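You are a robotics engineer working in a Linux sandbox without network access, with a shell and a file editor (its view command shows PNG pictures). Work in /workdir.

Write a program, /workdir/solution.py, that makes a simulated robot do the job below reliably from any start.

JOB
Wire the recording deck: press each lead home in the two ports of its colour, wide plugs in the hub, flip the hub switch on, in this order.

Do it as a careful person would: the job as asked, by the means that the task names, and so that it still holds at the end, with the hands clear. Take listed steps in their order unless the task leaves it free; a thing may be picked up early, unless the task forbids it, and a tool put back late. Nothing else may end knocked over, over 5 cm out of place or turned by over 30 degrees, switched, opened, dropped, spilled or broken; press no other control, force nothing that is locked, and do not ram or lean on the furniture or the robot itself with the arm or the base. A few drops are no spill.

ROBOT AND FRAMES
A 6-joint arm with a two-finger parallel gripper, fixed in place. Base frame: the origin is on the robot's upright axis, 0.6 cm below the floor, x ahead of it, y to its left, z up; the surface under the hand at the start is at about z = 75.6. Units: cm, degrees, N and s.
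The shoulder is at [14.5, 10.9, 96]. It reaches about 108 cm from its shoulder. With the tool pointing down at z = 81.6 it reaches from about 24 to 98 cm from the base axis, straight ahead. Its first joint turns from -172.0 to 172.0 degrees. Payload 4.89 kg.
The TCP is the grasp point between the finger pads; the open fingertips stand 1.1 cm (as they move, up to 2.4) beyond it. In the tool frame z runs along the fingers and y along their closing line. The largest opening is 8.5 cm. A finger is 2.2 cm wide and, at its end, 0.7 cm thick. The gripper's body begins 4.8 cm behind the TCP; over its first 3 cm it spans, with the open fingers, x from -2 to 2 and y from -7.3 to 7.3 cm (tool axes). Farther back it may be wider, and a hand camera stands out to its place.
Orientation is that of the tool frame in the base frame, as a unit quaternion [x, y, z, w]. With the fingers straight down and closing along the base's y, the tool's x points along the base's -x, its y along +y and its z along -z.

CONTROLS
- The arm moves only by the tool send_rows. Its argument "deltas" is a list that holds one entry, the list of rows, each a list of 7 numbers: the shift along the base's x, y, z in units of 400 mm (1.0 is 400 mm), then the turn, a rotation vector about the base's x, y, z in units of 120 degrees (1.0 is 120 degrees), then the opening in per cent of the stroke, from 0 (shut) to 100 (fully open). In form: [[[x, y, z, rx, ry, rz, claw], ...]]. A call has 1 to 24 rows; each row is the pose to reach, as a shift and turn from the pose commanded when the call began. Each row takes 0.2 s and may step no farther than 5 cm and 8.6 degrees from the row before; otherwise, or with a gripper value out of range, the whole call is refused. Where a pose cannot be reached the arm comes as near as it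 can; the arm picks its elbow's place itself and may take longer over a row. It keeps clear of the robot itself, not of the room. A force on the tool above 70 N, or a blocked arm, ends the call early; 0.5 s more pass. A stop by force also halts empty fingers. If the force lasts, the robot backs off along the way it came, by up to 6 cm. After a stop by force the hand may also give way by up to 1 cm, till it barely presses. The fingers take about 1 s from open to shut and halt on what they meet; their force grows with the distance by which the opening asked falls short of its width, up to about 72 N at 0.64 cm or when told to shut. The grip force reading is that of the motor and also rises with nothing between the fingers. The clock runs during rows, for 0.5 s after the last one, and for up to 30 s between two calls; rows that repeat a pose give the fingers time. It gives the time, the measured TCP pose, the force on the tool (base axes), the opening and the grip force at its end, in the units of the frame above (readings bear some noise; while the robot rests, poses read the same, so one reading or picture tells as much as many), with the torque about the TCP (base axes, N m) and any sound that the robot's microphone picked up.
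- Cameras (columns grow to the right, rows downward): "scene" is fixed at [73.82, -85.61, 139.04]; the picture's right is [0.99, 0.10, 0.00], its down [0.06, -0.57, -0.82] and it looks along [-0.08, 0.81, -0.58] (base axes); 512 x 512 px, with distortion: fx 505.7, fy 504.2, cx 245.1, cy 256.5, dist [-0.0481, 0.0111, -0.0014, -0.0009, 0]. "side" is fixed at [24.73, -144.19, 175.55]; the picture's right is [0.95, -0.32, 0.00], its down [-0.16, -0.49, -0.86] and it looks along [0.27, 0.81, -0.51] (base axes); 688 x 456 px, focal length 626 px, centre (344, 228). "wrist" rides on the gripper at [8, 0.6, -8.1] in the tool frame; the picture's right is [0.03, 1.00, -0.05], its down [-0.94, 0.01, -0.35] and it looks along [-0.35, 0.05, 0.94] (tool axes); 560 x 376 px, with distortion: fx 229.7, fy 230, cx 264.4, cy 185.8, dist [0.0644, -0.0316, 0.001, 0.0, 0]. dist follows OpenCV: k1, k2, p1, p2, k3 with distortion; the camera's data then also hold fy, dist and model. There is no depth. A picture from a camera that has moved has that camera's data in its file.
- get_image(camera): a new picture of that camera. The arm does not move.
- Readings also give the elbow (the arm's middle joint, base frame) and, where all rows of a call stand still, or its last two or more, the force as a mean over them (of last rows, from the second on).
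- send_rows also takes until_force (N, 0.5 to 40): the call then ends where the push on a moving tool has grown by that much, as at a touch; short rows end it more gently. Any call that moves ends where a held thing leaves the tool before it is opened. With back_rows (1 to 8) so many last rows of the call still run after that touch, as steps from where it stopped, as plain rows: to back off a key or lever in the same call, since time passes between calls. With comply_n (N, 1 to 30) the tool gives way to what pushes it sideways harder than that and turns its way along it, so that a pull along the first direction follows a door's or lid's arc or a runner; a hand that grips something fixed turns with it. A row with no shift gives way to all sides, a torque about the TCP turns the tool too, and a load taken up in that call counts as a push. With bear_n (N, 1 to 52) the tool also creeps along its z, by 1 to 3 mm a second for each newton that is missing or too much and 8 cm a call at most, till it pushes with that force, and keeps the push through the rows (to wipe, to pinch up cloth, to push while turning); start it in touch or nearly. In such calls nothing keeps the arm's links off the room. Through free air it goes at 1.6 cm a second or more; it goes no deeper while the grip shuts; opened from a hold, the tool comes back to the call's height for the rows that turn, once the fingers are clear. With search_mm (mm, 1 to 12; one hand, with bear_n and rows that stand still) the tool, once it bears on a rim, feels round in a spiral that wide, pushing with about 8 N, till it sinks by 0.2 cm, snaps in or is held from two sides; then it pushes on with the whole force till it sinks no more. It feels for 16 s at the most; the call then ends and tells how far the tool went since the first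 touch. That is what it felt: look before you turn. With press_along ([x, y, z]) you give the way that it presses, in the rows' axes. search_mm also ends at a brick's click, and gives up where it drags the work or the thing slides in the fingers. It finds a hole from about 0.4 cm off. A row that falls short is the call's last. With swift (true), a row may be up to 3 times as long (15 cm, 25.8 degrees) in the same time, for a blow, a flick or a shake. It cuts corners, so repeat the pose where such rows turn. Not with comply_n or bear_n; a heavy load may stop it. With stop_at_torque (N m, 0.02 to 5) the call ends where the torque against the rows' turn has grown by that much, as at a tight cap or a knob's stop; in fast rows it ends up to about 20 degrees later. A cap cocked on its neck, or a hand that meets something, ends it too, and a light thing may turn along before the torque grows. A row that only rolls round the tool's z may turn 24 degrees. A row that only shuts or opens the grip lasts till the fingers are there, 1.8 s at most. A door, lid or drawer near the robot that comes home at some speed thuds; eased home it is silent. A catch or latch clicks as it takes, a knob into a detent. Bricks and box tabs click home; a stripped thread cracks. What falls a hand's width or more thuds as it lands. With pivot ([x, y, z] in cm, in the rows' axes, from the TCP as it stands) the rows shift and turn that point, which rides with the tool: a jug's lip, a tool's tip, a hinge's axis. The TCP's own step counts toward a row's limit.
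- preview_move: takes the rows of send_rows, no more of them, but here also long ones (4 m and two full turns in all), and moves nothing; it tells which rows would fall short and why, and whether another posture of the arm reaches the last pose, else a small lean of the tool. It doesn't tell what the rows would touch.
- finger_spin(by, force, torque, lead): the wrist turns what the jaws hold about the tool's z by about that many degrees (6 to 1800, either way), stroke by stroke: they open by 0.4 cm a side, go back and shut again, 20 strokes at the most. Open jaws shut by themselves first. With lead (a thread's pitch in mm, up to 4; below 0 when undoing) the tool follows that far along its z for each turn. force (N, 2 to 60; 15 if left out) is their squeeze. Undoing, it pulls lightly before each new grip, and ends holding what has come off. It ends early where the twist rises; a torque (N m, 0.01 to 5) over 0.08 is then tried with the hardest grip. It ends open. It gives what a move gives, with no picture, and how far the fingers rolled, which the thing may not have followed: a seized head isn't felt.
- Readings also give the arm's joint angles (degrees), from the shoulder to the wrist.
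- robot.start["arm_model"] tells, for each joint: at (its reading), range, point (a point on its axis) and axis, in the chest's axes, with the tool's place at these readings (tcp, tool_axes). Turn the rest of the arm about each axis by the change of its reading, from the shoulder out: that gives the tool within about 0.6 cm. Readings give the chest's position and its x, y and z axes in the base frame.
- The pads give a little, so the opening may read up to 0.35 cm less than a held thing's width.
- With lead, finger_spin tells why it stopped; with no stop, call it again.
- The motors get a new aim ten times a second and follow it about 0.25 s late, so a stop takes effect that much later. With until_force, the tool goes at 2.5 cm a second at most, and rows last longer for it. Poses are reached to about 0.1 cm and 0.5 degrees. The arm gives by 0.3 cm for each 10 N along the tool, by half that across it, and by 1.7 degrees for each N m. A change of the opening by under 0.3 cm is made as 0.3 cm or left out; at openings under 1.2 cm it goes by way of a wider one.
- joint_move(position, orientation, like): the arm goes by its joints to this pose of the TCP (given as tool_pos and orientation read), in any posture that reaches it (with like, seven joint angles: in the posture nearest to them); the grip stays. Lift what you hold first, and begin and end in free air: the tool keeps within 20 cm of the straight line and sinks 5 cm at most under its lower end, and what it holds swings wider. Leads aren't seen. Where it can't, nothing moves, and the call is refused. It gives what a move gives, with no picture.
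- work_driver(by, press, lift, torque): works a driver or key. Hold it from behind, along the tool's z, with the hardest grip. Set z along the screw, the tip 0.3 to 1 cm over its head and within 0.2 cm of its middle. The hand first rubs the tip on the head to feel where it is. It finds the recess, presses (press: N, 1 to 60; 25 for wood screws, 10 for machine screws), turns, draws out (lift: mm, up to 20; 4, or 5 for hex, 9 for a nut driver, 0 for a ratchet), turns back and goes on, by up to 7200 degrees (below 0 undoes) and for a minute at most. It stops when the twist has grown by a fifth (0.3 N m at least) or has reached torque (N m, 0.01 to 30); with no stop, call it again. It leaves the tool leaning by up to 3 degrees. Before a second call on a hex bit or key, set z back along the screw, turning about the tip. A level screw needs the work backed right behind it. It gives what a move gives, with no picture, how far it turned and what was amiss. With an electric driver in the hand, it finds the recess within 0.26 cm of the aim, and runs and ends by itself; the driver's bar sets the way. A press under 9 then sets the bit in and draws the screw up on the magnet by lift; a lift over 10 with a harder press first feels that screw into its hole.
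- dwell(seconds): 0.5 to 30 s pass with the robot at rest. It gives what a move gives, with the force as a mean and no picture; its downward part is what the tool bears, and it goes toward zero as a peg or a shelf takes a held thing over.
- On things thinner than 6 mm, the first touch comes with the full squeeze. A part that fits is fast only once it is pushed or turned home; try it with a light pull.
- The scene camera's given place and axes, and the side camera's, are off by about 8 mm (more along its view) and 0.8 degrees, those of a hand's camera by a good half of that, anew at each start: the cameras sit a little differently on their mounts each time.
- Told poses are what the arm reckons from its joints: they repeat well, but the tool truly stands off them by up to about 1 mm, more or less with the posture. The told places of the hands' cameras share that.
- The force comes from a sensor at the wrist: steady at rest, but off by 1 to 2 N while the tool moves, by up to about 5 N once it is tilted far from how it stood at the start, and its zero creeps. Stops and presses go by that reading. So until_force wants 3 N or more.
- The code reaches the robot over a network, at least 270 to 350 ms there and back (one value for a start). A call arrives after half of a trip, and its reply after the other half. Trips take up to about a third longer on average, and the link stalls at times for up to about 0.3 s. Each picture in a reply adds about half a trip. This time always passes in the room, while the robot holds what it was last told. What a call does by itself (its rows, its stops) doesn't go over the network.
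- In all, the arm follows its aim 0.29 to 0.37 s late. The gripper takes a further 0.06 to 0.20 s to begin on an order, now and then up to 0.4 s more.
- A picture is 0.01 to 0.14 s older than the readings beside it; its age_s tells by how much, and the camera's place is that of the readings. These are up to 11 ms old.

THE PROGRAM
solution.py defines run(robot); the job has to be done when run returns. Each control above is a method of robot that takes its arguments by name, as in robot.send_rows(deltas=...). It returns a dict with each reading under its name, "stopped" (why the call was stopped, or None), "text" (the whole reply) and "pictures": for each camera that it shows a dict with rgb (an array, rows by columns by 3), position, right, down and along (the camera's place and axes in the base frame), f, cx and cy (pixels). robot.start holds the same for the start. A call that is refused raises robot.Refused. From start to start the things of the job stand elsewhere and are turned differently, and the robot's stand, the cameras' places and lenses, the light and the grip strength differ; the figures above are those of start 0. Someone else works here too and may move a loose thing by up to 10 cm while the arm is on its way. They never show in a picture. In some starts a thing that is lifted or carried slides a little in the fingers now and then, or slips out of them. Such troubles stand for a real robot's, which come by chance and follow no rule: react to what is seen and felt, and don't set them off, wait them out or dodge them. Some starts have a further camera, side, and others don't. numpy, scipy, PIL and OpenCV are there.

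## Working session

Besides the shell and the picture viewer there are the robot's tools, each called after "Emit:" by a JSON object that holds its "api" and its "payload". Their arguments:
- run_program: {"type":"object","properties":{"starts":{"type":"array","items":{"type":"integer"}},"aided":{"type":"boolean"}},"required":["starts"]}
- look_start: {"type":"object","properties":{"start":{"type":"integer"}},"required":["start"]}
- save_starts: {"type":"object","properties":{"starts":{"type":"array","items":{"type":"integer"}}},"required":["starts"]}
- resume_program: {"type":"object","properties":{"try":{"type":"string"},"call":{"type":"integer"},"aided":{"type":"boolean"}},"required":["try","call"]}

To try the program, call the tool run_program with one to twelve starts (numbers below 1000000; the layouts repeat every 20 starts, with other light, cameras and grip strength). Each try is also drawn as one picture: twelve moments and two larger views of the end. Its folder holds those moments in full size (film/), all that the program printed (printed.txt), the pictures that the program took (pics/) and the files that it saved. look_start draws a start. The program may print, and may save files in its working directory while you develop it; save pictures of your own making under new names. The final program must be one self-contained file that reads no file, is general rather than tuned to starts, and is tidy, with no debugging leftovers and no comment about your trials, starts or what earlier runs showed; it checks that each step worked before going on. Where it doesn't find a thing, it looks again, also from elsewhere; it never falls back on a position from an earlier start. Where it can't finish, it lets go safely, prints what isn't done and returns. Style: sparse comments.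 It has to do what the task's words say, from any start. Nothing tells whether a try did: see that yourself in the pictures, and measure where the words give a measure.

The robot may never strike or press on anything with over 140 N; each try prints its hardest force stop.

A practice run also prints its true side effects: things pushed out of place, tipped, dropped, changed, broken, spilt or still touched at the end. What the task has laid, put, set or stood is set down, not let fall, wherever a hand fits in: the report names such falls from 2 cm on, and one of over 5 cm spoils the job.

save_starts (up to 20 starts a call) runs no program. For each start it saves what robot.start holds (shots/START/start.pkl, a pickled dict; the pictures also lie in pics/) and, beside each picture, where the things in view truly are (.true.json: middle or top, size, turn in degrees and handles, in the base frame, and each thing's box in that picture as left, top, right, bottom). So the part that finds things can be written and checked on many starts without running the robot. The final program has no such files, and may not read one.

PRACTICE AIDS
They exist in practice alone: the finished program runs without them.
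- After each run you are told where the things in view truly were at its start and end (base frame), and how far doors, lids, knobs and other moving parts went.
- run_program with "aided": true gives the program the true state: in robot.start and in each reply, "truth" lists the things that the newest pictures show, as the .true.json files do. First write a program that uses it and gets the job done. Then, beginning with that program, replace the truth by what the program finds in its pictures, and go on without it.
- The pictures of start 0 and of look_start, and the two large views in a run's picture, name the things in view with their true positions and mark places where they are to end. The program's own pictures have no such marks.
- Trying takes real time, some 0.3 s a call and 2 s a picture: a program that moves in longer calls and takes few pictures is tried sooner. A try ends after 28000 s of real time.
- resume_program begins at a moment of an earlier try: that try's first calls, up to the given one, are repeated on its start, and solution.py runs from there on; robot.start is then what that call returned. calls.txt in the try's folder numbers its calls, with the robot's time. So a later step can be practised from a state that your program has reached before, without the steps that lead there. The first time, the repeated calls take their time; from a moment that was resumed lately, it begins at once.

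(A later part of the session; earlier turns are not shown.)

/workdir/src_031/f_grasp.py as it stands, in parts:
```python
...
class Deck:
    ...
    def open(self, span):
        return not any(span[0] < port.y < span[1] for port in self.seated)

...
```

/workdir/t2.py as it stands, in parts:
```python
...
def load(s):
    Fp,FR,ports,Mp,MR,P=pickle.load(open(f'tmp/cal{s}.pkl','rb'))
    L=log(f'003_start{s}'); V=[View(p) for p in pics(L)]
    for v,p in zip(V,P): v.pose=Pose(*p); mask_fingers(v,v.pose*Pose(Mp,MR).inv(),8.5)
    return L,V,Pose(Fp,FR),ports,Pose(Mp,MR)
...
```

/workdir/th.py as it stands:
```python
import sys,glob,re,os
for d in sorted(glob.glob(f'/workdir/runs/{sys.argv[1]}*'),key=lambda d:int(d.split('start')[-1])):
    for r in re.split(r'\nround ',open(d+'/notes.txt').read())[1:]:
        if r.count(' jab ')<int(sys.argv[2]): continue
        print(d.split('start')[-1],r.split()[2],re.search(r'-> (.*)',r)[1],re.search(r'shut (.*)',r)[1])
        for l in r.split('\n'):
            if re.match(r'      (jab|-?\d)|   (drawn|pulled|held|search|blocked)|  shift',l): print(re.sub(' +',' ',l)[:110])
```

```bash
cd /workdir && python th.py 038 2 | head -330
```

```text
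4 201 narrow green to 14.5 1.27 28.4 
 held [-0.05 -0.01 -0. ] pitch 0.2 score 0.62 kept 0.62 
 -0.65 [-0.74 0.08 0.01] [-1.44 0.13 1.05] 1.27 
 -0.35 [-0.53 0.04 0.03] [-7.31 -0.02 0.62] 1.27 
 jab -0.72 [0.04 0.01 0.01] [-0.56 -0.16 -0.7 ] 
 0.08 [0.04 0.01 0.01] [-0.57 -0.04 -0.66] 1.27 
 0.38 [0.15 0.04 0.03] [-7.14 -0.56 1.47] 1.27 
 jab -2.39 [ 1.2 -0.02 -0.04] [ 5.7 0.03 -1.5 ] ['heard: snap']
 drawn [-0. 0. 0.] [ 0.24 0.01 -0.04] [ 8.68 1.51 -2.2 ] 
 shift [ 0.2 0. -0.16] [ 0.21 0.03 -0.22] 42 39
4 240 wide green to 8.5 1.67 28.8 
 held [-0.08 0.01 -0. ] pitch -1.0 score 0.71 kept 0.70 
 -0.85 [-0.87 0.02 0.02] [-0.41 0.65 -0.71] 1.67 
 -0.55 [-0.66 -0.02 0. ] [-4.67 1. 0.26] 1.67 
 -0.25 [-0.49 0.03 0.04] [-8.45 -0.42 0.78] 1.67 
 jab -0.72 [ 0.17 -0.05 0.01] [ 2.73 1.77 -1.4 ] 
 0.08 [ 0.17 -0.05 0.01] [ 2.86 1.43 -1.61] 1.67 
 0.38 [ 0.18 -0.04 0.02] [-5.73 -0.22 0.92] 1.67 
 jab -2.31 [ 1.22 -0. -0.09] [ 4.52 1.52 -2.7 ] ['heard: snap']
 drawn [-0.28 0. 0. ] [-0.05 -0.04 -0.07] [ 8.67 1.99 -3.5 ] 
 shift [ 0.2 0. -0.16] [ 0.18 -0.03 -0.09] 37 35
4 284 narrow white to -14.5 1.27 28.6 
 held [-0.02 0.01 -0. ] pitch 0.0 score 0.26 kept 0.26 
 -0.65 [-0.73 -0.03 -0.01] [-0.55 1.06 -0.13] 1.27 
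 -0.35 [-0.52 -0.03 0.01] [-5.31 0.72 0.53] 1.27 
 jab -0.70 [ 0.11 0.03 -0.01] [ 2.58 1.2 -1.4 ] 
 0.10 [ 0.11 0.03 -0.01] [ 2.65 1.28 -1.43] 1.27 
 0.40 [0.12 0.03 0.01] [-5.64 0.61 1.17] 1.27 
 jab -2.36 [ 1.16 0.02 -0.07] [ 7.74 1.23 -1.3 ] ['heard: snap']
 drawn [-0.22 0. 0. ] [ 0.04 0.01 -0.06] [ 8.44 -0.5 -4.3 ] 
 shift [0. 0. 0.] [0. 0. 0.] 36 24
4 323 wide white to -8.5 1.73 29.1 
 held [-0.03 0.03 -0. ] pitch 0.0 score 0.32 kept 0.32 
 -0.85 [-0.87 0.01 -0.02] [0.13 0.93 0.03] 1.73 
 -0.55 [-0.69 0.04 0. ] [-2.99 0.51 0.85] 1.67 
 -0.25 [-0.51 0.03 -0.03] [-7.13 -0.42 0.88] 1.67 
 jab -0.72 [ 0.19 0.08 -0.03] [ 2.91 0.5 -1.7 ] 
 0.08 [ 0.19 0.08 -0.03] [ 2.66 0.5 -1.72] 1.67 
 0.38 [ 0.2 0.08 -0.01] [-6.15 -0.01 1.03] 1.67 
 jab -2.31 [ 1.22 0.09 -0.09] [ 4.57 1.72 -1.7 ] ['heard: snap']
 drawn [-0.29 0. 0. ] [-0.28 0.09 0.01] [ 1. 0.67 -0.2 ] ['heard: pop']
 -0.40 [-0.42 -0.02 -0.02] [-0.68 0.3 -0.7 ] 1.67 
 -0.10 [-0.25 0.05 -0.02] [-5.28 1.21 0.18] 1.67 
 jab -0.43 [ 0.53 0.08 -0.02] [ 3.58 3.52 -1.8 ] 
 0.37 [ 0.53 0.08 -0.02] [ 3.5 3.42 -2.01] 1.67 
 0.67 [ 0.54 0.08 -0. ] [-3.8 3.38 -1.83] 1.67 
 0.97 [ 0.73 0.05 -0.02] [-8.31 2.36 -0.34] 1.67 
 jab -1.85 [ 1.69 0.07 -0.12] [ 7.21 1.98 -3.4 ] 
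 1.50 [ 1.63 0.06 -0.12] [ 4.68 3.57 -4.1 ] 1.67 
 1.80 [ 1.63 0.06 -0.1 ] [-4.07 3.08 -2.64] 1.67 
 jab -1.60 [ 2.75 -0.02 0.09] [ 1.36 0.48 -0.4 ] 
 2.75 [ 2.73 -0.02 0.05] [ 1.01 0.56 -0.14] 1.67 
 3.05 [ 2.99 0.01 -0.1 ] [-1.45 0.23 -2.42] 1.67 
 3.35 [ 3.13 0. -0.11] [-7.18 -0.17 -2.17] 1.67 
 jab -1.21 [ 4.35 -0.03 0.09] [ 1.07 0.55 -0.5 ] 
 pulled [-1.78 -0.01 0.06] [ 1.17 0.39 -0.32] 
 shift [4. 0. 1.78] [5.16 0.21 2.86] 19 17
7 295 narrow white to -14.5 1.32 97.1 
 held [0.2 0.01 0. ] pitch -0.0 score 0.27 kept 0.24 
 -0.65 [-0.66 -0. 0.03] [-0.07 -0.3 0.23] 1.28 
 -0.35 [-0.47 -0.01 0.07] [-1.92 -0.81 1.5 ] 1.28 
 -0.05 [-0.29 0.02 0.08] [-8.01 -0.01 3.8 ] 1.28 
 jab -0.56 [ 0.2 -0. 0.08] [-0.6 -0.06 0.5 ] 
 0.24 [ 0.2 -0. 0.08] [-0.34 -0.27 0.51] 1.28 
 0.54 [ 0.22 -0. 0.1 ] [-10.1 -0.99 2.39] 1.28 
 jab -2.42 [ 0.96 0.06 -0.04] [ 1.3 1.63 -3.2 ] ['heard: snap']
 shift [0.6 0. 0.49] [0.63 0.07 0.43] 19 17
7 495 round orange to -20.5 1.2 97.1 
 held [-0.11 -0.02 0. ] pitch -0.2 score 0.50 kept 0.44 
 -1.35 [-1.37 0. -0.02] [-1.05 -0.1 0.19] 1.2 
 -1.05 [-1.14 -0.01 0.01] [-3.74 -0.27 1.48] 1.2 
 -0.75 [-0.95 0. 0.02] [-7.14 -0.12 1.62] 1.2 
 -0.45 [-0.66 -0.02 0.06] [-7.32 -0.41 1.82] 1.2 
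 -0.15 [-0.5 -0.02 0.06] [-11.96 0.81 2.09] 1.2 
 jab -0.72 [0.12 0. 0.03] [-2.39 0.28 1.7 ] 
 0.08 [0.12 0. 0.02] [-1.92 0.36 1.9 ] 1.2 
 0.38 [ 0.13 -0. 0.05] [-7.2 0.12 2.45] 1.2 
 jab -2.41 [ 1.13 0.05 -0.09] [ 3.68 -0.37 -2.5 ] 
 0.94 [ 1.13 0.05 -0.09] [ 3.81 -0.43 -2.59] 1.2 
 1.24 [ 1.14 0.04 -0.06] [-5.21 1.1 -0.73] 1.2 
 jab -2.14 [ 2.45 0.04 -0.03] [ 4.83 0.24 -1.4 ] 
 2.21 [ 2.44 0.04 -0.03] [ 5.09 0.35 -1.49] 1.2 
 2.51 [2.46 0.04 0. ] [-4.21 1.27 1.42] 1.2 
 jab -1.78 [ 3.97 -0. -0.06] [ 4.09 -0.3 -0.9 ] 
 pulled [-0.07 0.01 -0.01] [-3.19 0.24 1.2 ] ['stopped in row 3: the force on the tool changed by as much a']
 shift [2.8 0. 2.27] [2.86 0.04 2.28] 13 9
14 365 narrow yellow to 21.0 1.28 58.0 
 held [-0.02 -0.03 -0. ] pitch -0.1 score 0.73 kept 0.71 
 -0.65 [-0.69 -0.03 0.02] [-1.49 -0.19 -0.73] 1.28 
 -0.35 [-0.48 -0.01 0.02] [-7.21 -0.48 0.03] 1.28 
 jab -0.72 [ 0.15 -0. -0. ] [ 1.73 0.24 -1. ] 
 0.08 [ 0.14 -0. 0.01] [ 1.51 0.02 -0.65] 1.28 
 0.38 [0.16 0.01 0.03] [-9.25 -1.17 1.55] 1.28 
 jab -2.45 [ 0.88 0.03 -0.05] [-1.31 -0.08 -2.5 ] ['heard: snap']
 shift [ 0.6 0. -0.49] [ 0.53 -0. -0.42] 25 19
14 402 narrow red to 27.5 1.28 57.8 
 held [ 0.16 -0.01 0. ] pitch 1.0 score 0.65 kept 0.61 
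 -0.65 [-0.66 -0.03 -0.01] [-1.6 -0.11 -0.45] 1.28 
 -0.35 [-0.51 -0.01 0.03] [-6.41 -0.56 1.15] 1.28 
 jab -0.72 [-0.01 0.03 0.04] [-3.26 -0.66 0.8 ] 
 0.08 [-0.02 0.03 0.04] [-3.09 -0.41 0.87] 1.28 
 0.38 [0.07 0.04 0.05] [-10.11 -1.3 2.57] 1.28 
 jab -2.57 [ 0.76 -0.04 -0.05] [-2.04 0.86 -0.1 ] ['heard: snap']
 drawn [-0.96 0. 0. ] [-0.94 0.01 0.02] [ 0.25 -0.62 0.5 ] ['heard: pop']
 -0.40 [-0.48 0.01 -0. ] [-3.14 0.03 0.37] 1.28 
 -0.10 [-0.32 0.04 0.01] [-7.89 -0.53 1.17] 1.28 
 jab -0.58 [ 0.18 0.05 -0. ] [-2.11 -0.04 -1.1 ] 
 0.22 [ 0.17 0.05 -0. ] [-1.94 -0.01 -0.82] 1.28 
 0.52 [0.26 0.05 0.02] [-10.13 -1.04 1.67] 1.28 
 jab -2.38 [ 0.98 -0. -0.05] [-0.89 0.17 -2.4 ] ['heard: snap']
 shift [ 0.8 0. -0.81] [ 0.8 0.01 -0.71] 24 18
14 642 round orange to -20.5 1.2 58.1 
 held [0.04 0.01 0. ] pitch -0.1 score 0.53 kept 0.52 
 -1.35 [-1.4 -0.03 -0.01] [-0.44 -0.89 0.62] 1.2 
 -1.05 [-1.12 -0.03 0.01] [-1.21 -0.56 0.97] 1.2 
 -0.75 [-0.92 -0.03 0.04] [-5.22 -0.46 1.57] 1.2 
 -0.45 [-0.59 -0.01 0.02] [-3.36 -0.31 3.19] 1.2 
 -0.15 [-0.4 -0.02 0.04] [-9.48 -0.18 3.89] 1.2 
 jab -0.71 [-0.05 -0. -0.01] [-3.95 -0.91 1.7 ] 
 0.09 [-0.05 -0. -0.01] [-3.62 -1.01 1.49] 1.2 
 0.39 [-0.03 -0. 0.01] [-11.25 -1.25 3.9 ] 1.2 
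 jab -2.71 [ 0.53 -0.02 -0.13] [-6.26 -1.09 1.6 ] ['heard: snap']
 shift [0.2 0. 0.32] [0.27 0.01 0.17] 24 14
14 682 round blue to -27.2 1.2 57.7 
 held [-0.01 0.02 -0. ] pitch -0.2 score 0.52 kept 0.52 
 -0.85 [-0.89 -0.06 -0.01] [-0.4 -1.13 0.62] 1.2 
 -0.55 [-0.65 -0.04 -0.04] [-4.69 -0.83 1.07] 1.2 
 -0.25 [-0.42 -0.05 0.03] [-8.27 -1.86 2.36] 1.2 
 jab -0.69 [ 0.08 -0.05 0. ] [-2.85 -0.84 0.2 ] 
 0.11 [ 0.08 -0.05 0. ] [-3.22 -1.06 0.51] 1.2 
 0.41 [ 0.09 -0.05 0.02] [-10.11 -0.88 2.56] 1.2 
 jab -2.54 [ 0.89 0.02 -0.07] [-1.48 -1.42 0.6 ] 
 0.81 [ 0.87 0.02 -0.07] [-1.34 -1.16 0.62] 1.2 
 1.11 [ 0.97 0.02 -0.07] [-5.89 -0.47 1.5 ] 1.2 
 jab -2.33 [ 2.11 -0. -0.1 ] [ 1.54 -1.19 0.1 ] 
 2.02 [ 2.09 -0.01 -0.09] [ 1.68 -0.84 0.37] 1.2 
 2.32 [ 2.11 -0.01 -0.07] [-5.48 -0.36 0.25] 1.2 
 jab -2.18 [ 3.4 0.03 -0.04] [-0.68 -1.36 0.2 ] 
 pulled [-1.77 -0. -0.04] [ 0.73 -0.81 0.61] 
 shift [2.2 0. 1.94] [ 2.14 -0.02 1.91] 24 11
17 229 narrow green to 14.5 1.28 83.2 
 held [ 0.01 -0. -0.01] pitch 1.3 score 0.52 kept 0.50 
 -0.65 [-0.68 -0.02 -0.01] [-1.09 -0.08 0.27] 1.28 
 -0.35 [-0.52 -0.02 -0. ] [-4.74 -0.6 0.79] 1.28 
 jab -0.68 [0.07 0.03 0.01] [-1.55 -0.1 -0.8 ] 
 0.12 [0.07 0.03 0.01] [-1.62 0.14 -0.87] 1.28 
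 0.42 [ 0.12 0.03 -0. ] [-8.08 -0.61 1.36] 1.28 
 jab -2.45 [ 1.14 0.02 -0.04] [ 6.98 0.74 -3. ] ['heard: snap']
 drawn [-0. 0. 0.] [ 0.2 0.03 -0.03] [ 6.83 0.98 -0.9 ] 
 shift [ 0.2 0. -0.16] [ 0.11 0.04 -0.17] 38 38
17 366 narrow yellow to 21.0 1.28 83.9 
 held [ 0.06 0. -0. ] pitch 0.1 score 0.64 kept 0.62 
 -0.65 [-0.66 -0.02 -0.02] [-1.81 0.03 -0.08] 1.28 
 -0.35 [-0.48 -0.01 -0.01] [-7.22 -0.91 -0.08] 1.28 
 jab -0.72 [ 0.1 -0.02 -0.01] [-1.12 0.01 -0.5 ] 
 0.08 [ 0.1 -0.02 -0.01] [-0.77 -0.21 -0.5 ] 1.28 
 0.38 [ 0.31 0.02 -0.01] [-4.52 -0.49 0.36] 1.28 
 jab -2.14 [ 1.24 0.01 -0.05] [-1.62 -1.02 -1. ] 
 1.21 [ 1.24 0.01 -0.05] [-1.06 -0.47 -0.77] 1.28 
 1.51 [ 1.43 0.06 -0.03] [-4.7 -0.6 0.74] 1.28 
 jab -1.83 [ 2.56 0.01 -0.03] [-0.09 -0.49 -0.3 ] 
 2.52 [ 2.55 0.02 -0.02] [-0.04 -0.41 -0.26] 1.28 
 2.82 [ 2.79 0.05 -0.03] [-1.8 -0.06 -0.84] 1.28 
 3.12 [ 2.94 0.04 -0.01] [-7.5 -1.08 0.88] 1.28 
 jab -1.41 [4.2 0.01 0.04] [-0.35 -0.24 -0.7 ] 
 pulled [-1.75 0.06 0.01] [-0.2 -0.23 -0.39] 
 shift [ 2.8 0.2 -2.43] [ 2.96 0.13 -2.64] 22 20
30 626 round orange to -20.5 1.18 57.3 
 held [-0.01 0.03 -0. ] pitch 0.0 score 0.60 kept 0.59 
 -1.35 [-1.42 -0.03 0.04] [-0.16 -0.16 0.17] 1.18 
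 -1.05 [-1.12 -0.03 0.04] [-0.06 -0.41 0.09] 1.18 
 -0.75 [-0.89 -0.05 0.03] [-3.5 -0.95 0.44] 1.18 
 -0.45 [-0.55 -0.05 0.07] [-3.73 -0.93 -0.15] 1.18 
 -0.15 [-0.44 -0.05 0.06] [-8.14 -1. 0.4 ] 1.18 
 jab -0.71 [-0.03 -0.04 0.05] [-2.03 -2.78 -0.7 ] 
 0.09 [-0.03 -0.04 0.04] [-2.21 -2.69 -0.55] 1.18 
 0.39 [-0.01 -0.05 0.06] [-14.14 0.05 1.51] 1.18 
 jab -2.78 [ 0.39 -0.01 -0.06] [-6.34 -0.88 -0.7 ] ['heard: snap']
 shift [ 0.2 -0.2 0.16] [ 0.16 -0.01 0.1 ] 15 10
```

```bash
cd /workdir && grep -n "def draw_back" -A32 src_031/g_job.py; grep -n "def wire(" -A50 src_031/g_job.py; cat src/f_grasp.py | sed -n 1,140p
```

```text
328:    def draw_back(self):
329-        """Draws the deck back toward its first place, with the fingertips on a bare spot."""
330-        arm = self.arm
331-        spots = lattice(np.arange(-24.0, -9), np.arange(-29.0, 25), 0).reshape(-1, 3)
332-        ways = ((arm.frame.inv() * self.deck.first_frame)(spots) - spots)[:, :2]
333-        crowd = on_map(cv2.blur(sum(self.tops.values()), (40, 40)), spots)
334-        best = np.argmax(np.linalg.norm(ways, axis=1) + 0.1 * abs(spots[:, 1]) - 50 * crowd)
335-        tool = hand_at(spots[best, :2], 0, 0, 0)
336-        note('  -> draw back', spots[best], ways[best]) #DEV
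337-        if self.descend(tool, 0, 0.2):
338-            way = ways[best] * (1 + 0.6 / np.linalg.norm(ways[best]))
339-            arm.move(tool.shifted(z=-2.2), tool.shifted(*way, -2.2), step=0.3)
340-            note('   drawn', arm.pose.p - tool.p, arm.force, extra(arm.reply)) #DEV
341-            arm.move(arm.pose.shifted(z=1), step=0.5)
342-
343-    def read_leads(self, views):
344-        """Finds the leads that aren't wired yet; True if all of them are in sight."""
345-        self.views = [mask_fixtures(view, self.deck) for view in views]
346-        self.tops = top_maps(self.views)
347-        self.plugs = find_plugs(self.views, self.tops, self.deck.vacant)
348-        colours = sorted({port.colour for port in self.deck.vacant})
349-        self.leads = [lead for c in colours if (lead := find_lead(c, self.tops[c], self.plugs))]
350-        return len(self.leads) == len(colours)
351-
352-    def grasp_for(self, plug, port, close=(), seen_as=None):
353-        others = [other for other in self.plugs if other is not plug]
354-        return plan_grasp(seen_as or plug, port, others, [*close, *self.views], self.deck, self.tried)
355-
356-    def options(self, lead):
357-        """The lead's loose plugs, each with a cost, its port and its grasp, the best first."""
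358-        ports = sorted((port for port in self.deck.vacant if port.colour == lead.colour), key=lambda p: p.y)
359-        options, crossing = [], 0.9 if self.deck.crossed(lead) else 4
360-        for plug in sorted(lead.plugs, key=lambda plug: plug.pose.p[1]):
420:    def wire(self, plug, port, grasp):
421-        """One go at a plug: it ends in its port or on the deck. True if that was the plan."""
422-        arm = self.arm
423-        picked = self.pick(plug, port, grasp)
424-        if not picked:
425-            return False
426-        (plug, grasp), gripped = picked, arm.pose
427-        askew = abs(arm.reply["opening"] - 2 * plug.kind.half_width) > min(0.06 + 0.015 * self.setbacks[port], 0.15)
428-        if grasp.landing:
429-            arm.move(gripped.shifted(*-2.2 * direction(plug.pose.yaw), 0.3), step=0.4, rest=0, until_force=6)
430-        if askew or not grasp.firm:
431-            self.lay_aside(plug, gripped)
432-            return not grasp.firm
433-        hold = centred(plug.pose, gripped)
434-        waiting = Pose((CARRY_X, min(port.y, 25), CARRY_Z)) * hold.inv()
435-        if not self.carry(waiting) or arm.reply["opening"] < 0.8:
436-            self.lower(gripped.p[2])
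437-            return False
438-        latched = arm.latched
439-        for search in (False, True):
440-            hold = self.held(plug, hold)
441-            if self.press(port, hold, search) or arm.move(arm.pose.shifted(x=-2.5), step=0.4, until_force=11):
442-                if arm.latched > latched:
443-                    self.deck.seated.add(port)
444-                    arm.move(arm.pose)
445-                    self.release()
446-                elif arm.reply["opening"] > 1:
447-                    self.secure(port, arm.pose(hold.p))
448-                else:
449-                    break
450-                return port in self.deck.seated
451-            arm.move(waiting, step=1, rest=2)
452-        self.lay_aside(plug, gripped)
453-        return False
454-
455-    def pinch(self, lead, wish):
456-        """Grips the cord near where the wish costs least; returns that place, or None."""
457-        x, y, _ = lead.cord[wish(lead.cord).argmin()]
458-        close = read_colours(self.look_from([(min(x, -11), min(y, 24), 19, -18)])[0])
459-        cost, place, tool, gap = plan_pinch(lead, wish, close, self.deck, self.tried)
460-        note(f'   pinch {cost:.1f}', np.array([x, y]), *((place.p, round(place.yaw), round(heading(tool))) if tool else ())) #DEV
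461-        if cost > 4:
462-            return None
463-        show_pinch(tool, close, gap) #DEV
464-        self.tried.append(tool)
465-        return place if self.descend(tool, gap, 0.5, to_touch=True) and self.shut() else None
466-
467-    def relocate(self, lead, middle, leeway):
468-        """Moves a whole lead, by the bend of its loop, to about this y."""
469-        reach = distance_to(lead.ends, lead.cord)
470-        bend = reach[reach < LOOP_LENGTH + 3].max()


WALL_Y = 33.7
HUB_HALF = 10.8
SHUT_REACH = 2.41
PINCH_GAP = 1.5
LOW_FLOOR, HIGH_FLOOR = 0.07, 0.47
LOCAL_X, LOCAL_Y = np.arange(-12, 5.01, CELL), np.arange(-7, 7.01, CELL)

# A firm grasp is good for pressing the plug home; any other only serves to lay it elsewhere.
# With a landing, the fingers come down there shut and push raised cords aside on their way in.
Grasp = namedtuple("Grasp", "cost tool gap firm on_body landing")


@lru_cache(maxsize=None)
def hand_points(gap):
    """Points all over the gripper, in the tool frame."""
    half = gap / 2
    links = [(1.1, half, half, 0, 3.8), (1.1, half + PAD_THICK, half + PAD_THICK, 0, 3.8),
             (0.8, half + 1.45, half + 1.45, 1.3, 3), (0.8, half + 1.45, half + 3.0, 3, 4.2),
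             (1.95, half + 0.2, 0.5, 3.8, 10), (1.95, half + 1.9, 2.2, 3.8, 10),
             (1.2, half + 3.0, 6.5, 4.2, 8), (1.2, 6.5, 6.5, 8, 10),
             (4.0, 1.5, 1.5, 10.2, 24), (1.6, 4.2, 4.2, 10.2, 24), (4.5, 4.5, 4.5, 24, 34)]
    points = [(x * deep, side * (y0 + t * (y1 - y0)), SHUT_REACH - h0 - t * (h1 - h0))
              for deep, y0, y1, h0, h1 in links
              for x, side, t in product((-1, 0, 1), (-1, 1), np.linspace(0, 1, 5))]
    camera, connector = box(6, 10.3, 2.8, 2.2) - (0, 0, 8.7), box(-6.5, -3.5, 2.2, 2.5) - (0, 0, 11.5)
    return np.vstack([points, camera, connector])


class Deck:
    """The ports, those of them that hold their plugs, and the room left for the hand."""

    def __init__(self, frame, ports):
        self.frame, self.ports, self.seated = frame, ports, set()
        self.first_frame = frame
        self.microphone_y = max((p.y for p in ports if p.colour == "orange"), key=abs)

    @property
    def vacant(self):
        return [port for port in self.ports if port not in self.seated]

    @property
    def slid(self):
        middle = (-FACE_FROM_MIDDLE, 0, 0)
        return np.linalg.norm(self.frame(middle) - self.first_frame(middle))

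    def span(self, colour):
        return np.sort([port.y for port in self.ports if port.colour == colour])

    def begun(self, colour):
        return any(port.colour == colour for port in self.seated)

    def open(self, span):
        return not any(span[0] < port.y < span[1] for port in self.seated)

    def crossed(self, lead, frame=Pose()):
        """Whether the lead's plugs lie in the other order than their ports, along this frame's y."""
        plugs = sorted(lead.plugs, key=lambda plug: frame.inv()(plug.pose.p)[1])
        ports = sorted((port for port in self.ports if port.colour == lead.colour), key=lambda port: port.y)
        return len(plugs) == 2 and plugs[0].kind != ports[0].kind

    def fits(self, tool, gap, wall=WALL_Y):
        x, y, z = tool(hand_points(round(gap, 1))).T
        blocked = (y > wall) | (x > -0.1) & (z < np.where(y > HUB_HALF, 6.5, 5.1))
        blocked |= (x > 2.4) & (z < 7.5)
        blocked |= (x > 0.8) & (z < 9.8) & (abs(y - self.microphone_y) < 2.2)
        for port in self.seated:
            blocked |= (x > -3.7) & (z < 3.1) & (abs(y - port.y) < port.kind.half_width + 0.15)
        place = self.frame(tool.p)
        wrist = heading(tool) + wrap(self.frame.yaw - np.degrees(np.arctan2(place[1], place[0])) + 12)
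        return abs(wrist) < 160 and not blocked.any()

    def admits(self, port, hold, leeway=0.0):
        """Whether there is room for the hand once a plug held like this is home."""
        return self.fits(seat(port).shifted(x=-leeway) * hold.inv(), 2 * port.kind.half_width, WALL_Y + 0.6)


def by_wall(port):
    return port.y > WALL_Y - 8


def heading(tool):
    return np.degrees(np.arctan2(-tool.R[0, 1], tool.R[1, 1]))


def centred(pose, tool):
    """Where a plug comes to lie in the tool frame as the pads close on its flanks."""
    local = tool.inv() * pose
    along = local.R[:, 0] * (1, 0, 1)
    along /= np.linalg.norm(along)
    across = np.array([0, np.sign(local.R[1, 1]), 0])
    return Pose(local.p * (1, 0, 1), np.c_[along, across, np.cross(along, across)])


def hull(views, points, layer):
    """How surely these points are filled: the least that any view which sees them shows."""
    least = np.full(points.shape[:-1], 2, np.float32)
    for view in views:
        least = np.minimum(least, sample(layer(view) + 2 * (1 - view.free), view.project(points), 2.0))
    return np.where(least > 1.01, 0, least)


def on_local(image, points):
    return sample(image, (points[..., ::-1] - (LOCAL_Y[0], LOCAL_X[0])) / CELL)


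def direction(degrees):
    return np.stack([np.cos(np.radians(degrees)), np.sin(np.radians(degrees))], -1)


def trace_cord(own):
    """Follows the cord from the sleeve on a local map: rows of x, y and heading, 0.4 cm apart."""
    own = cv2.GaussianBlur(own, (0, 0), 1.5)
    path = [(SLEEVE_END, 0.0, 0.0)]
    bends = lattice(*[(0, -4, 4, -9, 9, -15, 15)] * 2, 0).reshape(-1, 3)[:, (0, 1, 1, 2, 2)]
    while len(path) < 19:
        angles = path[-1][2] + bends.cumsum(1)
        ahead = path[-1][:2] - 0.4 * direction(angles).cumsum(1)
        merit = on_local(own, ahead) @ (0.3, 0.25, 0.15, 0.15, 0.15) - 0.0003 * (bends ** 2).sum(1)
        best = merit.argmax()
        if merit[best] < 0.2:
            break
        path.append((*ahead[best, 0], angles[best, 0]))


def surroundings(plug, plugs, views, deck):
    """Local maps round a plug: solid things, lying, low and raised cords; and the course of its own cord."""
    ground = flat(plug.pose)(lattice(LOCAL_X, LOCAL_Y, 0))
    views = sorted(views, key=lambda v: np.linalg.norm(v.pose.p - plug.pose.p))[:4]
    solid = np.float32(on_ground(ground)[..., 2] > ground[..., 2] + 0.1)
    for other in plugs:
        x, y, _ = np.moveaxis(flat(other.pose).inv()(ground), -1, 0)
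        solid += (abs(x) < BODY_HALF + 0.05) & (abs(y) < other.kind.half_width + 0.05)
        solid += (x > SLEEVE_END) & (x < 0) & (abs(y) < 0.35)
        solid += (x > 0) & (x < BODY_HALF + other.kind.tip) & (abs(y) < other.kind.tip_half_width)
    cord = trace_cord(np.maximum(*(hull(views, ground + (0, 0, z), lambda v: v.member[plug.colour]) for z in (0.2, 0.5))))
    cells = lattice(LOCAL_X, LOCAL_Y, 0)[..., :2]
    gaps = cKDTree(outline_of(plug.kind, cord)).query(cells, distance_upper_bound=0.3)[0]
```

View /workdir/start0/pics/000_scene.png

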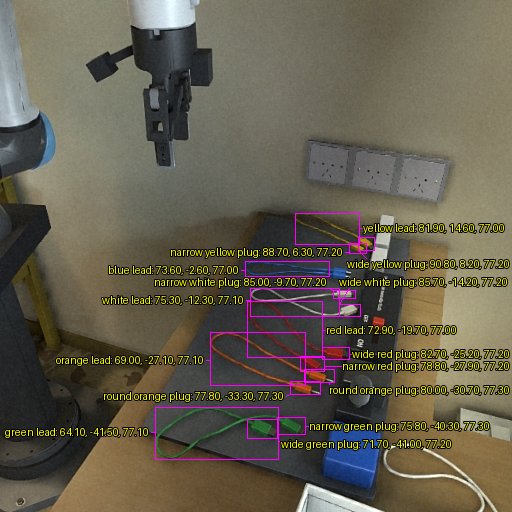

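```bash
cd /workdir && ls runs | tr '\n' ' '; for r in runs/03[2-6]*; do echo == $r; cut -c1-260 $r/printed.txt | head -40; done; cat src/b_deck.py
```

```text
002_start0 003_start0 003_start11 003_start12 003_start3 003_start9 004_start0 004_start9 006_start0 006_start9 007_start0 007_start1 007_start10 007_start2 007_start3 007_start5 007_start6 007_start8 008_start0 009_start0 010_start0 011_start0 012_start0 012_start1 013_start0 013_start1 013_start10 013_start2 013_start3 013_start5 013_start6 013_start8 014_start1 015_start0 015_start1 015_start3 015_start4 015_start5 015_start6 015_start7 015_start8 016_start0 017_start0 018_start0 018_start1 018_start13 018_start3 018_start4 018_start7 018_start8 018_start9 019_start4 020_start3 021_start4 022_start3 023_start4 024_start3 025_start3 026_start0 026_start1 026_start14 026_start15 026_start16 026_start3 026_start4 026_start7 027_start3 028_start4 029_start3 030_start3 031_start0 031_start1 031_start14 031_start16 031_start17 031_start18 031_start19 031_start22 031_start4 031_start7 032_start3 033_start4 034_start4 035_start17 036_start17 037_start7 038_start14 038_start17 038_start30 038_start31 038_start4 038_start7 == runs/032_start3
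pushed t37.7 [-0.62  0.06  2.35] [-9.  0.  1.] P 1 1.29  plug [-1.38  0.03  2.39] yaw -0 tilt 0 ref -1.07
z -0.25 t41.6 [-0.41  0.06  2.31] [-10.  -0.   5.] P 4 1.29  plug [-1.17 -0.04  2.29] yaw -0 tilt 0 ref -0.85
z -0.5 t45.6 [-0.03  0.03  2.3 ] [-9. -1. 10.] P 3 1.29 ['heard: snap'] plug [-0.82  0.02  2.29] yaw -0 tilt 1 ref -0.71
EXC
== runs/033_start4
pushed t2.1 [-0.6   0.    2.34] [-5. -0. -1.] P -3 1.27  plug [-1.37  0.    2.31] yaw 0 tilt 0 ref -6.41
z -0.25 t5.9 [-0.43  0.02  2.33] [-9. -1.  4.] P 3 1.27  plug [-1.15  0.05  2.31] yaw 0 tilt 0 ref -6.20
z -0.5 t9.6 [-0.15  0.03  2.33] [-10.   1.  10.] P 6 1.27  plug [-0.83  0.07  2.31] yaw 0 tilt 0 ref -5.92
z -0.75 t13.3 [0.17 0.03 2.3 ] [-11.  -1.  13.] P 7 1.27  plug [-0.54 -0.01  2.31] yaw 0 tilt 1 ref -5.60
z -1.0 t17.0 [0.43 0.02 2.1 ] [-11.   1.  14.] P 7 1.27  plug [-0.32  0.03  2.11] yaw 0 tilt 4 ref -5.35
z -1.25 t20.9 [0.65 0.02 1.86] [-12.   1.  13.] P 4 1.31  plug [-0.13 -0.02  2.01] yaw 0 tilt 9 ref -5.10
EXC
== runs/034_start4
pushed t3.2 [-0.33  0.01  2.26] [-8.  1. -0.] P 1 1.27  plug [-1.05  0.02  2.21] yaw 0 tilt 3 ref -5.85
yaw tip t8.6 [-0.2   0.02  2.29] [-7. -0. -2.] P -2 1.27  plug [-0.86 -0.03  2.21] yaw 0 tilt 3 ref -5.75
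pitch tip t14.0 [0.06 0.   2.28] [-4. -0. -1.] P -2 1.27  plug [-0.64  0.01  2.21] yaw 0 tilt 3 ref -5.50
roll t19.5 [0.08 0.01 2.28] [-5. -0. -2.] P -2 1.27  plug [-0.64  0.01  2.21] yaw 0 tilt 3 ref -5.50
yaw tail t24.9 [0.13 0.01 2.28] [-7. -1. -1.] P -2 1.27  plug [-0.54 -0.01  2.21] yaw 0 tilt 2 ref -5.50
pitch 8 t30.3 [0.37 0.03 2.28] [-2.  0. -1.] P -1 1.27  plug [-0.32  0.03  2.21] yaw 0 tilt 3 ref -5.10
yaw 8 t35.7 [0.4  0.04 2.28] [-5. -1. -0.] P -2 1.27  plug [-0.32  0.03  2.21] yaw 0 tilt 3 ref -5.10
roll 8 t41.3 [0.5  0.02 2.29] [-4.  1. -0.] P -2 1.31  plug [-0.23  0.01  2.21] yaw 0 tilt 3 ref -5.10
EXC
== runs/035_start17
in 0 0 -0.66:1.3 -0.61:2.6 -0.50:5.0 -0.45:7.7
    t12.9 [-1.19 -0.01  2.35] [-8. -1.  1.] P 6 1.28  plug [-1.86  0.01  2.52] yaw 0 tilt 0 ref -1.42
   out -0.47:2.0 -0.69:0.9 -0.90:0.5 -1.03:0.5
in -0.12 0 -0.74:0.5 -0.63:2.3 -0.52:5.4 -0.50:7.0
    t30.0 [-1.24 -0.12  2.34] [-7. -0.  0.] P 5 1.28  plug [-1.97 -0.07  2.52] yaw 0 tilt 0 ref -1.42
   out -0.51:3.3 -0.62:1.2 -0.80:0.4 -1.03:0.3
in 0.12 0 -0.74:0.6 -0.63:2.1 -0.55:5.7
    t45.2 [-1.29  0.13  2.34] [-6. -1.  1.] P 5 1.28  plug [-2.04  0.15  2.52] yaw 0 tilt 0 ref -1.42
   out -0.64:1.0 -0.84:0.5 -1.07:0.4 -1.26:0.3
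in 0 -0.2 -0.74:0.7 -0.68:2.9 -0.51:4.7 -0.47:7.2
    t61.9 [-1.2  -0.05  2.32] [-7. -1.  5.] P 6 1.28  plug [-1.86  0.01  2.52] yaw 0 tilt 0 ref -1.42
   out -0.48:2.4 -0.63:0.7 -0.90:0.2 -1.13:0.1
in 0 0.2 -0.76:0.6 -0.59:0.7 -0.58:3.5 -0.50:7.3
    t79.0 [-1.25 -0.03  2.55] [-7. -1.  0.] P 4 1.28  plug [-1.96  0.03  2.72] yaw 0 tilt 0 ref -1.32
   out -0.53:1.1 -0.70:0.8 -0.85:0.4 -1.06:0.3
z -0.25 t95.6 [-0.91 -0.04  2.36] [-9. -0.  4.] P 5 1.28  plug [-1.66 -0.02  2.52] yaw -1 tilt -1 ref -1.22
z -0.5 t99.9 [-0.61 -0.03  2.33] [-9. -1. 10.] P 9 1.28  plug [-1.35  0.02  2.52] yaw -1 tilt 0 ref -1.01
z -0.75 t4.0 [-0.49 -0.01  2.3 ] [-11.  -0.  14.] P 13 1.28  plug [-1.15 -0.02  2.42] yaw -1 tilt 0 ref -0.91
z -1.0 t8.2 [-0.27  0.    2.29] [-12.  -0.  17.] P 11 1.28  plug [-0.94  0.05  2.42] yaw -1 tilt 0 ref -0.79
z -1.25 t12.4 [-0.01 -0.01  2.26] [-12.  -1.  22.] P 15 1.28  plug [-0.74  0.01  2.42] yaw -1 tilt 1 ref -0.60
   out 0.68:-0.3 0.37:1.6 0.28:0.6 0.07:0.2 -0.16:0.6 -0.31:0.2
EXC
== runs/036_start17
in -0.92:0.6 -0.71:0.8 -0.51:4.7
zero -0.01 t10.3 [-0.51 -0.03  0.  ] [-5. -0. -0.] 1.28  plug [-1.96  0.03  2.52] yaw 0 tilt 0 ref -1.42
jab (-2.0, 1.0, 0.3) t14.2 [ 0.32 -0.04  0.  ] [ 1. -0. -1.] 1.28  plug [-1.15 -0.01  2.52] yaw 0 tilt 0 ref -0.81
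in 0.30:-1.4 0.32:6.2
zero 0.82 t17.8 [ 0.32 -0.04  0.02] [-6. -2.  1.] 1.28  plug [-1.15 -0.01  2.52] yaw 0 tilt 0 ref -0.81
jab (-2.7, 1.3, 0.3) t21.9 [ 1.3  -0.01 -0.03] [ 5.  2. -3.] 1.28 ['heard: snap'] plug [-0.13 -0.    2.42] yaw 0 tilt 1 ref -0.30
pull 1.30:-5.2 1.12:-5.4 0.87:-5.7 0.63:-6.0 0.29:-4.7 0.06:-5.6 -0.23:-5.2 -0.42:-5.4 -0.68:-6.4 -0.94:-6.1
pulled t39.1 [-0.94 -0.05 -0.03] [ 6.  1. -2.] 1.28  plug [-2.37  0.01  2.42] yaw 0 tilt 1 ref -2.24
EXC


def warmth(view):
    rgb = cv2.GaussianBlur(view.rgb, (0, 0), 0.8) + 8
    return np.clip(np.log((rgb[..., 0] + rgb[..., 1]) / (2 * rgb[..., 2])), -0.1, 0.7)


def deck_outline(margin):
    """Points just off the plate's near side and its two ends, from the plate's middle."""
    hx, hy = DECK_SIZE[0] / 2, DECK_SIZE[1] / 2
    xs, ys = np.arange(1 - hx, hx - 7), np.arange(1 - hy, hy)
    return np.vstack([lattice(-hx - margin, ys, 0), lattice(xs, hy + margin, 0),
                      lattice(xs, -hy - margin, 0)])


def find_deck(views):
    """The grey plate on the wooden table, as a rough deck frame."""
    axis = np.arange(-130.0, 130.0)
    tops = [sample(warmth(v), v.project(lattice(axis, axis, DECK_Z)), np.nan)
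            for v in views]
    best = (-1, None)
    for yaw in np.arange(-180, 180, 2.0):
        turned = lattice(np.arange(10.0, 130), np.arange(-110.0, 110), 0) @ rot("z", yaw).T
        score = 0
        for top in tops:
            image = sample(top, turned[..., 1::-1] - axis[0], np.nan)
            across = np.nan_to_num(np.clip(np.roll(image, 1, 0) - np.roll(image, -1, 0), -0.3, 0.3))
            along = np.nan_to_num(np.clip(np.roll(image, 1, 1) - np.roll(image, -1, 1), -0.3, 0.3))
            across = np.roll(cv2.blur(across, (int(DECK_SIZE[1]), 3)), int(DECK_SIZE[0] / 2), 0)
            along = np.roll(cv2.blur(along, (3, int(DECK_SIZE[0]) - 6)), 3, 0)
            half = int(DECK_SIZE[1] / 2)
            score = score + 2 * across + np.roll(along, half, 1) - np.roll(along, -half, 1)
        peak = np.unravel_index(np.argmax(score), score.shape)
        if score[peak] > best[0]:
            best = (score[peak], np.array([*turned[peak][:2], yaw]))

    maps = [warmth(v) for v in views]

    def contrast(guess, margin):
        plate = Pose((*guess[:2], DECK_Z), rot("z", guess[2]))
        steps = [sample(m, v.project(plate(deck_outline(margin))), np.nan)
                 - sample(m, v.project(plate(deck_outline(-margin))), np.nan)
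                 for v, m in zip(views, maps)]
        return np.nan_to_num(np.clip(steps, -0.3, 0.3)).mean()

    guess = best[1]
    for step in (1.0, 1.0, 0.5, 0.5, 0.25):
        trials = guess + step * lattice(*[(0, -1, 1)] * 3).reshape(-1, 3)
        guess = max(trials, key=lambda t: contrast(t, 1.5) + contrast(t, 0.6))
    plate = Pose((*guess[:2], DECK_Z), rot("z", guess[2]))
    return plate * Pose((FACE_FROM_MIDDLE, 0, 0))
```

```bash
cd /workdir && python - <<'E'
import json,glob
f=glob.glob('shots/17/pics/*scene*.true.json')+glob.glob('shots/17/*scene*.true.json')
print(f)
d=json.load(open(f[0]))
print(type(d))
for t in (d if isinstance(d,list) else d.get('things',d)): print(str(t)[:230])
E
grep -n -A14 "pulled \[-0.07" runs/038_start7/notes.txt | cut -c1-200; cat runs/038_start17/printed.txt | tail -40 | cut -c1-250; ls runs/038_start17 | grep -v '^d0'
```

```text
['shots/17/pics/000_scene.true.json']
<class 'dict'>
{'name': 'red lead', 'centre': [67.0, 9.1, 76.4], 'corners': [[75.9, 12.9, 76.6], [72.5, 15.5, 76.6], [60.7, 5.8, 76.3], [62.7, 3.1, 76.3]], 'top_z': 76.6, 'box': [238, 306, 321, 348]}
{'name': 'wide red plug', 'centre': [74.3, 16.2, 76.6], 'size': [1.7, 0.9, 4.4], 'yaw': -69.0, 'tilt': 90, 'foot_top_z': [76.2, 77.1], 'box': [306, 302, 328, 311]}
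{'name': 'narrow red plug', 'centre': [77.3, 14.1, 76.6], 'size': [1.3, 0.9, 4.2], 'yaw': -49.0, 'tilt': 90, 'foot_top_z': [76.2, 77.1], 'box': [320, 311, 339, 321]}
{'name': 'yellow lead', 'centre': [59.8, 44.1, 76.4], 'corners': [[69.6, 44.0, 76.6], [53.8, 47.7, 76.3], [52.5, 44.2, 76.3], [67.3, 41.2, 76.6]], 'top_z': 76.6, 'box': [248, 193, 318, 220]}
{'name': 'wide yellow plug', 'centre': [71.5, 43.4, 76.6], 'size': [1.7, 0.9, 4.4], 'yaw': -108.0, 'tilt': 90, 'foot_top_z': [76.2, 77.1], 'box': [318, 211, 336, 221]}
{'name': 'narrow yellow plug', 'centre': [69.1, 41.5, 76.6], 'size': [1.3, 0.9, 4.2], 'yaw': -81.0, 'tilt': 90, 'foot_top_z': [76.2, 77.1], 'box': [306, 216, 324, 223]}
{'name': 'green lead', 'centre': [69.5, -6.7, 76.6], 'corners': [[78.5, -2.4, 76.6], [62.1, -5.5, 76.8], [62.2, -8.8, 76.6], [78.2, -9.8, 76.6]], 'top_z': 76.8, 'box': [224, 378, 319, 422]}
{'name': 'wide green plug', 'centre': [80.5, -2.0, 76.6], 'size': [1.7, 0.9, 4.4], 'yaw': -79.0, 'tilt': 90, 'foot_top_z': [76.2, 77.1], 'box': [319, 381, 342, 392]}
{'name': 'narrow green plug', 'centre': [80.0, -9.6, 76.6], 'size': [1.3, 0.9, 4.2], 'yaw': -83.0, 'tilt': 90, 'foot_top_z': [76.2, 77.1], 'box': [309, 417, 333, 427]}
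{'name': 'white lead', 'centre': [64.3, 22.7, 76.4], 'corners': [[72.6, 27.2, 76.6], [57.0, 23.8, 76.3], [57.3, 20.1, 76.3], [73.8, 19.4, 76.6]], 'top_z': 76.6, 'box': [239, 263, 317, 294]}
{'name': 'wide white plug', 'centre': [74.6, 27.4, 76.6], 'size': [1.7, 0.9, 4.4], 'yaw': -84.0, 'tilt': 90, 'foot_top_z': [76.2, 77.1], 'box': [317, 263, 337, 271]}
{'name': 'narrow white plug', 'centre': [75.7, 19.4, 76.6], 'size': [1.3, 0.9, 4.2], 'yaw': -90.0, 'tilt': 90, 'foot_top_z': [76.2, 77.1], 'box': [316, 292, 336, 300]}
{'name': 'orange lead', 'centre': [65.5, -2.8, 76.4], 'corners': [[74.4, -1.2, 76.7], [72.4, 3.7, 76.7], [58.3, -4.1, 76.3], [59.6, -7.1, 76.3]], 'top_z': 76.7, 'box': [210, 353, 299, 390]}
{'name': 'round orange plug', 'centre': [74.1, 5.2, 76.7], 'size': [1.2, 1.1, 4.9], 'yaw': -49.0, 'tilt': 90, 'foot_top_z': [76.2, 77.3], 'box': [293, 343, 315, 354]}
{'name': 'round orange plug', 'centre': [76.3, 0.0, 76.7], 'size': [1.2, 1.1, 4.9], 'yaw': -58.0, 'tilt': 90, 'foot_top_z': [76.2, 77.3], 'box': [298, 368, 323, 378]}
{'name': 'blue lead', 'centre': [62.8, 31.7, 76.4], 'corners': [[71.8, 35.3, 76.7], [55.2, 32.8, 76.3], [55.7, 29.5, 76.3], [71.6, 30.4, 76.7]], 'top_z': 76.7, 'box': [243, 234, 320, 255]}
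224:   pulled [-0.07  0.01 -0.01] [-3.19  0.24  1.2 ] ['stopped in row 3: the force on the tool changed by as much a']
225-  shift [2.8  0.   2.27] [2.86 0.04 2.28] 13 9
226-round 15 call 546 t 1126 seated 7 latched 6 slid 3.7
227-   seat white -14.5 [-0.07  0.08  0.01] 0.46 [0.01 0.98 0.99]
228-   seat green 8.5 [ 0.04 -0.02 -0.04] 0.4 [0.99 0.01 0.99]
229-   seat white -8.5 [ 0.01 -0.1  -0.  ] 0.54 [0.98 0.01 0.99]
230-   seat orange -20.5 [-0.63  0.12 -0.08] 0.4 [0.02 0.99 0.95]
231-   seat yellow 5.1 [ 0.01  0.05 -0.02] 0.29 [0.99 0.01 0.42]
232-   seat yellow 21.0 [-0.05 -0.05  0.04] 0.51 [0.14 0.99 0.99]
233-   seat green 14.5 [-0.08 -0.09  0.06] 0.38 [0.01 0.99 0.96]
234-Traceback (most recent call last):
235-  File "solution.py", line 1907, in run
236-    try: _run(robot)
237-         ~~~~^^^^^^^
238-  File "solution.py", line 1801, in run
EXC
cal.pkl
calls.txt
film
film.png
log.pkl
notes.txt
pics
printed.txt
solution.py
```

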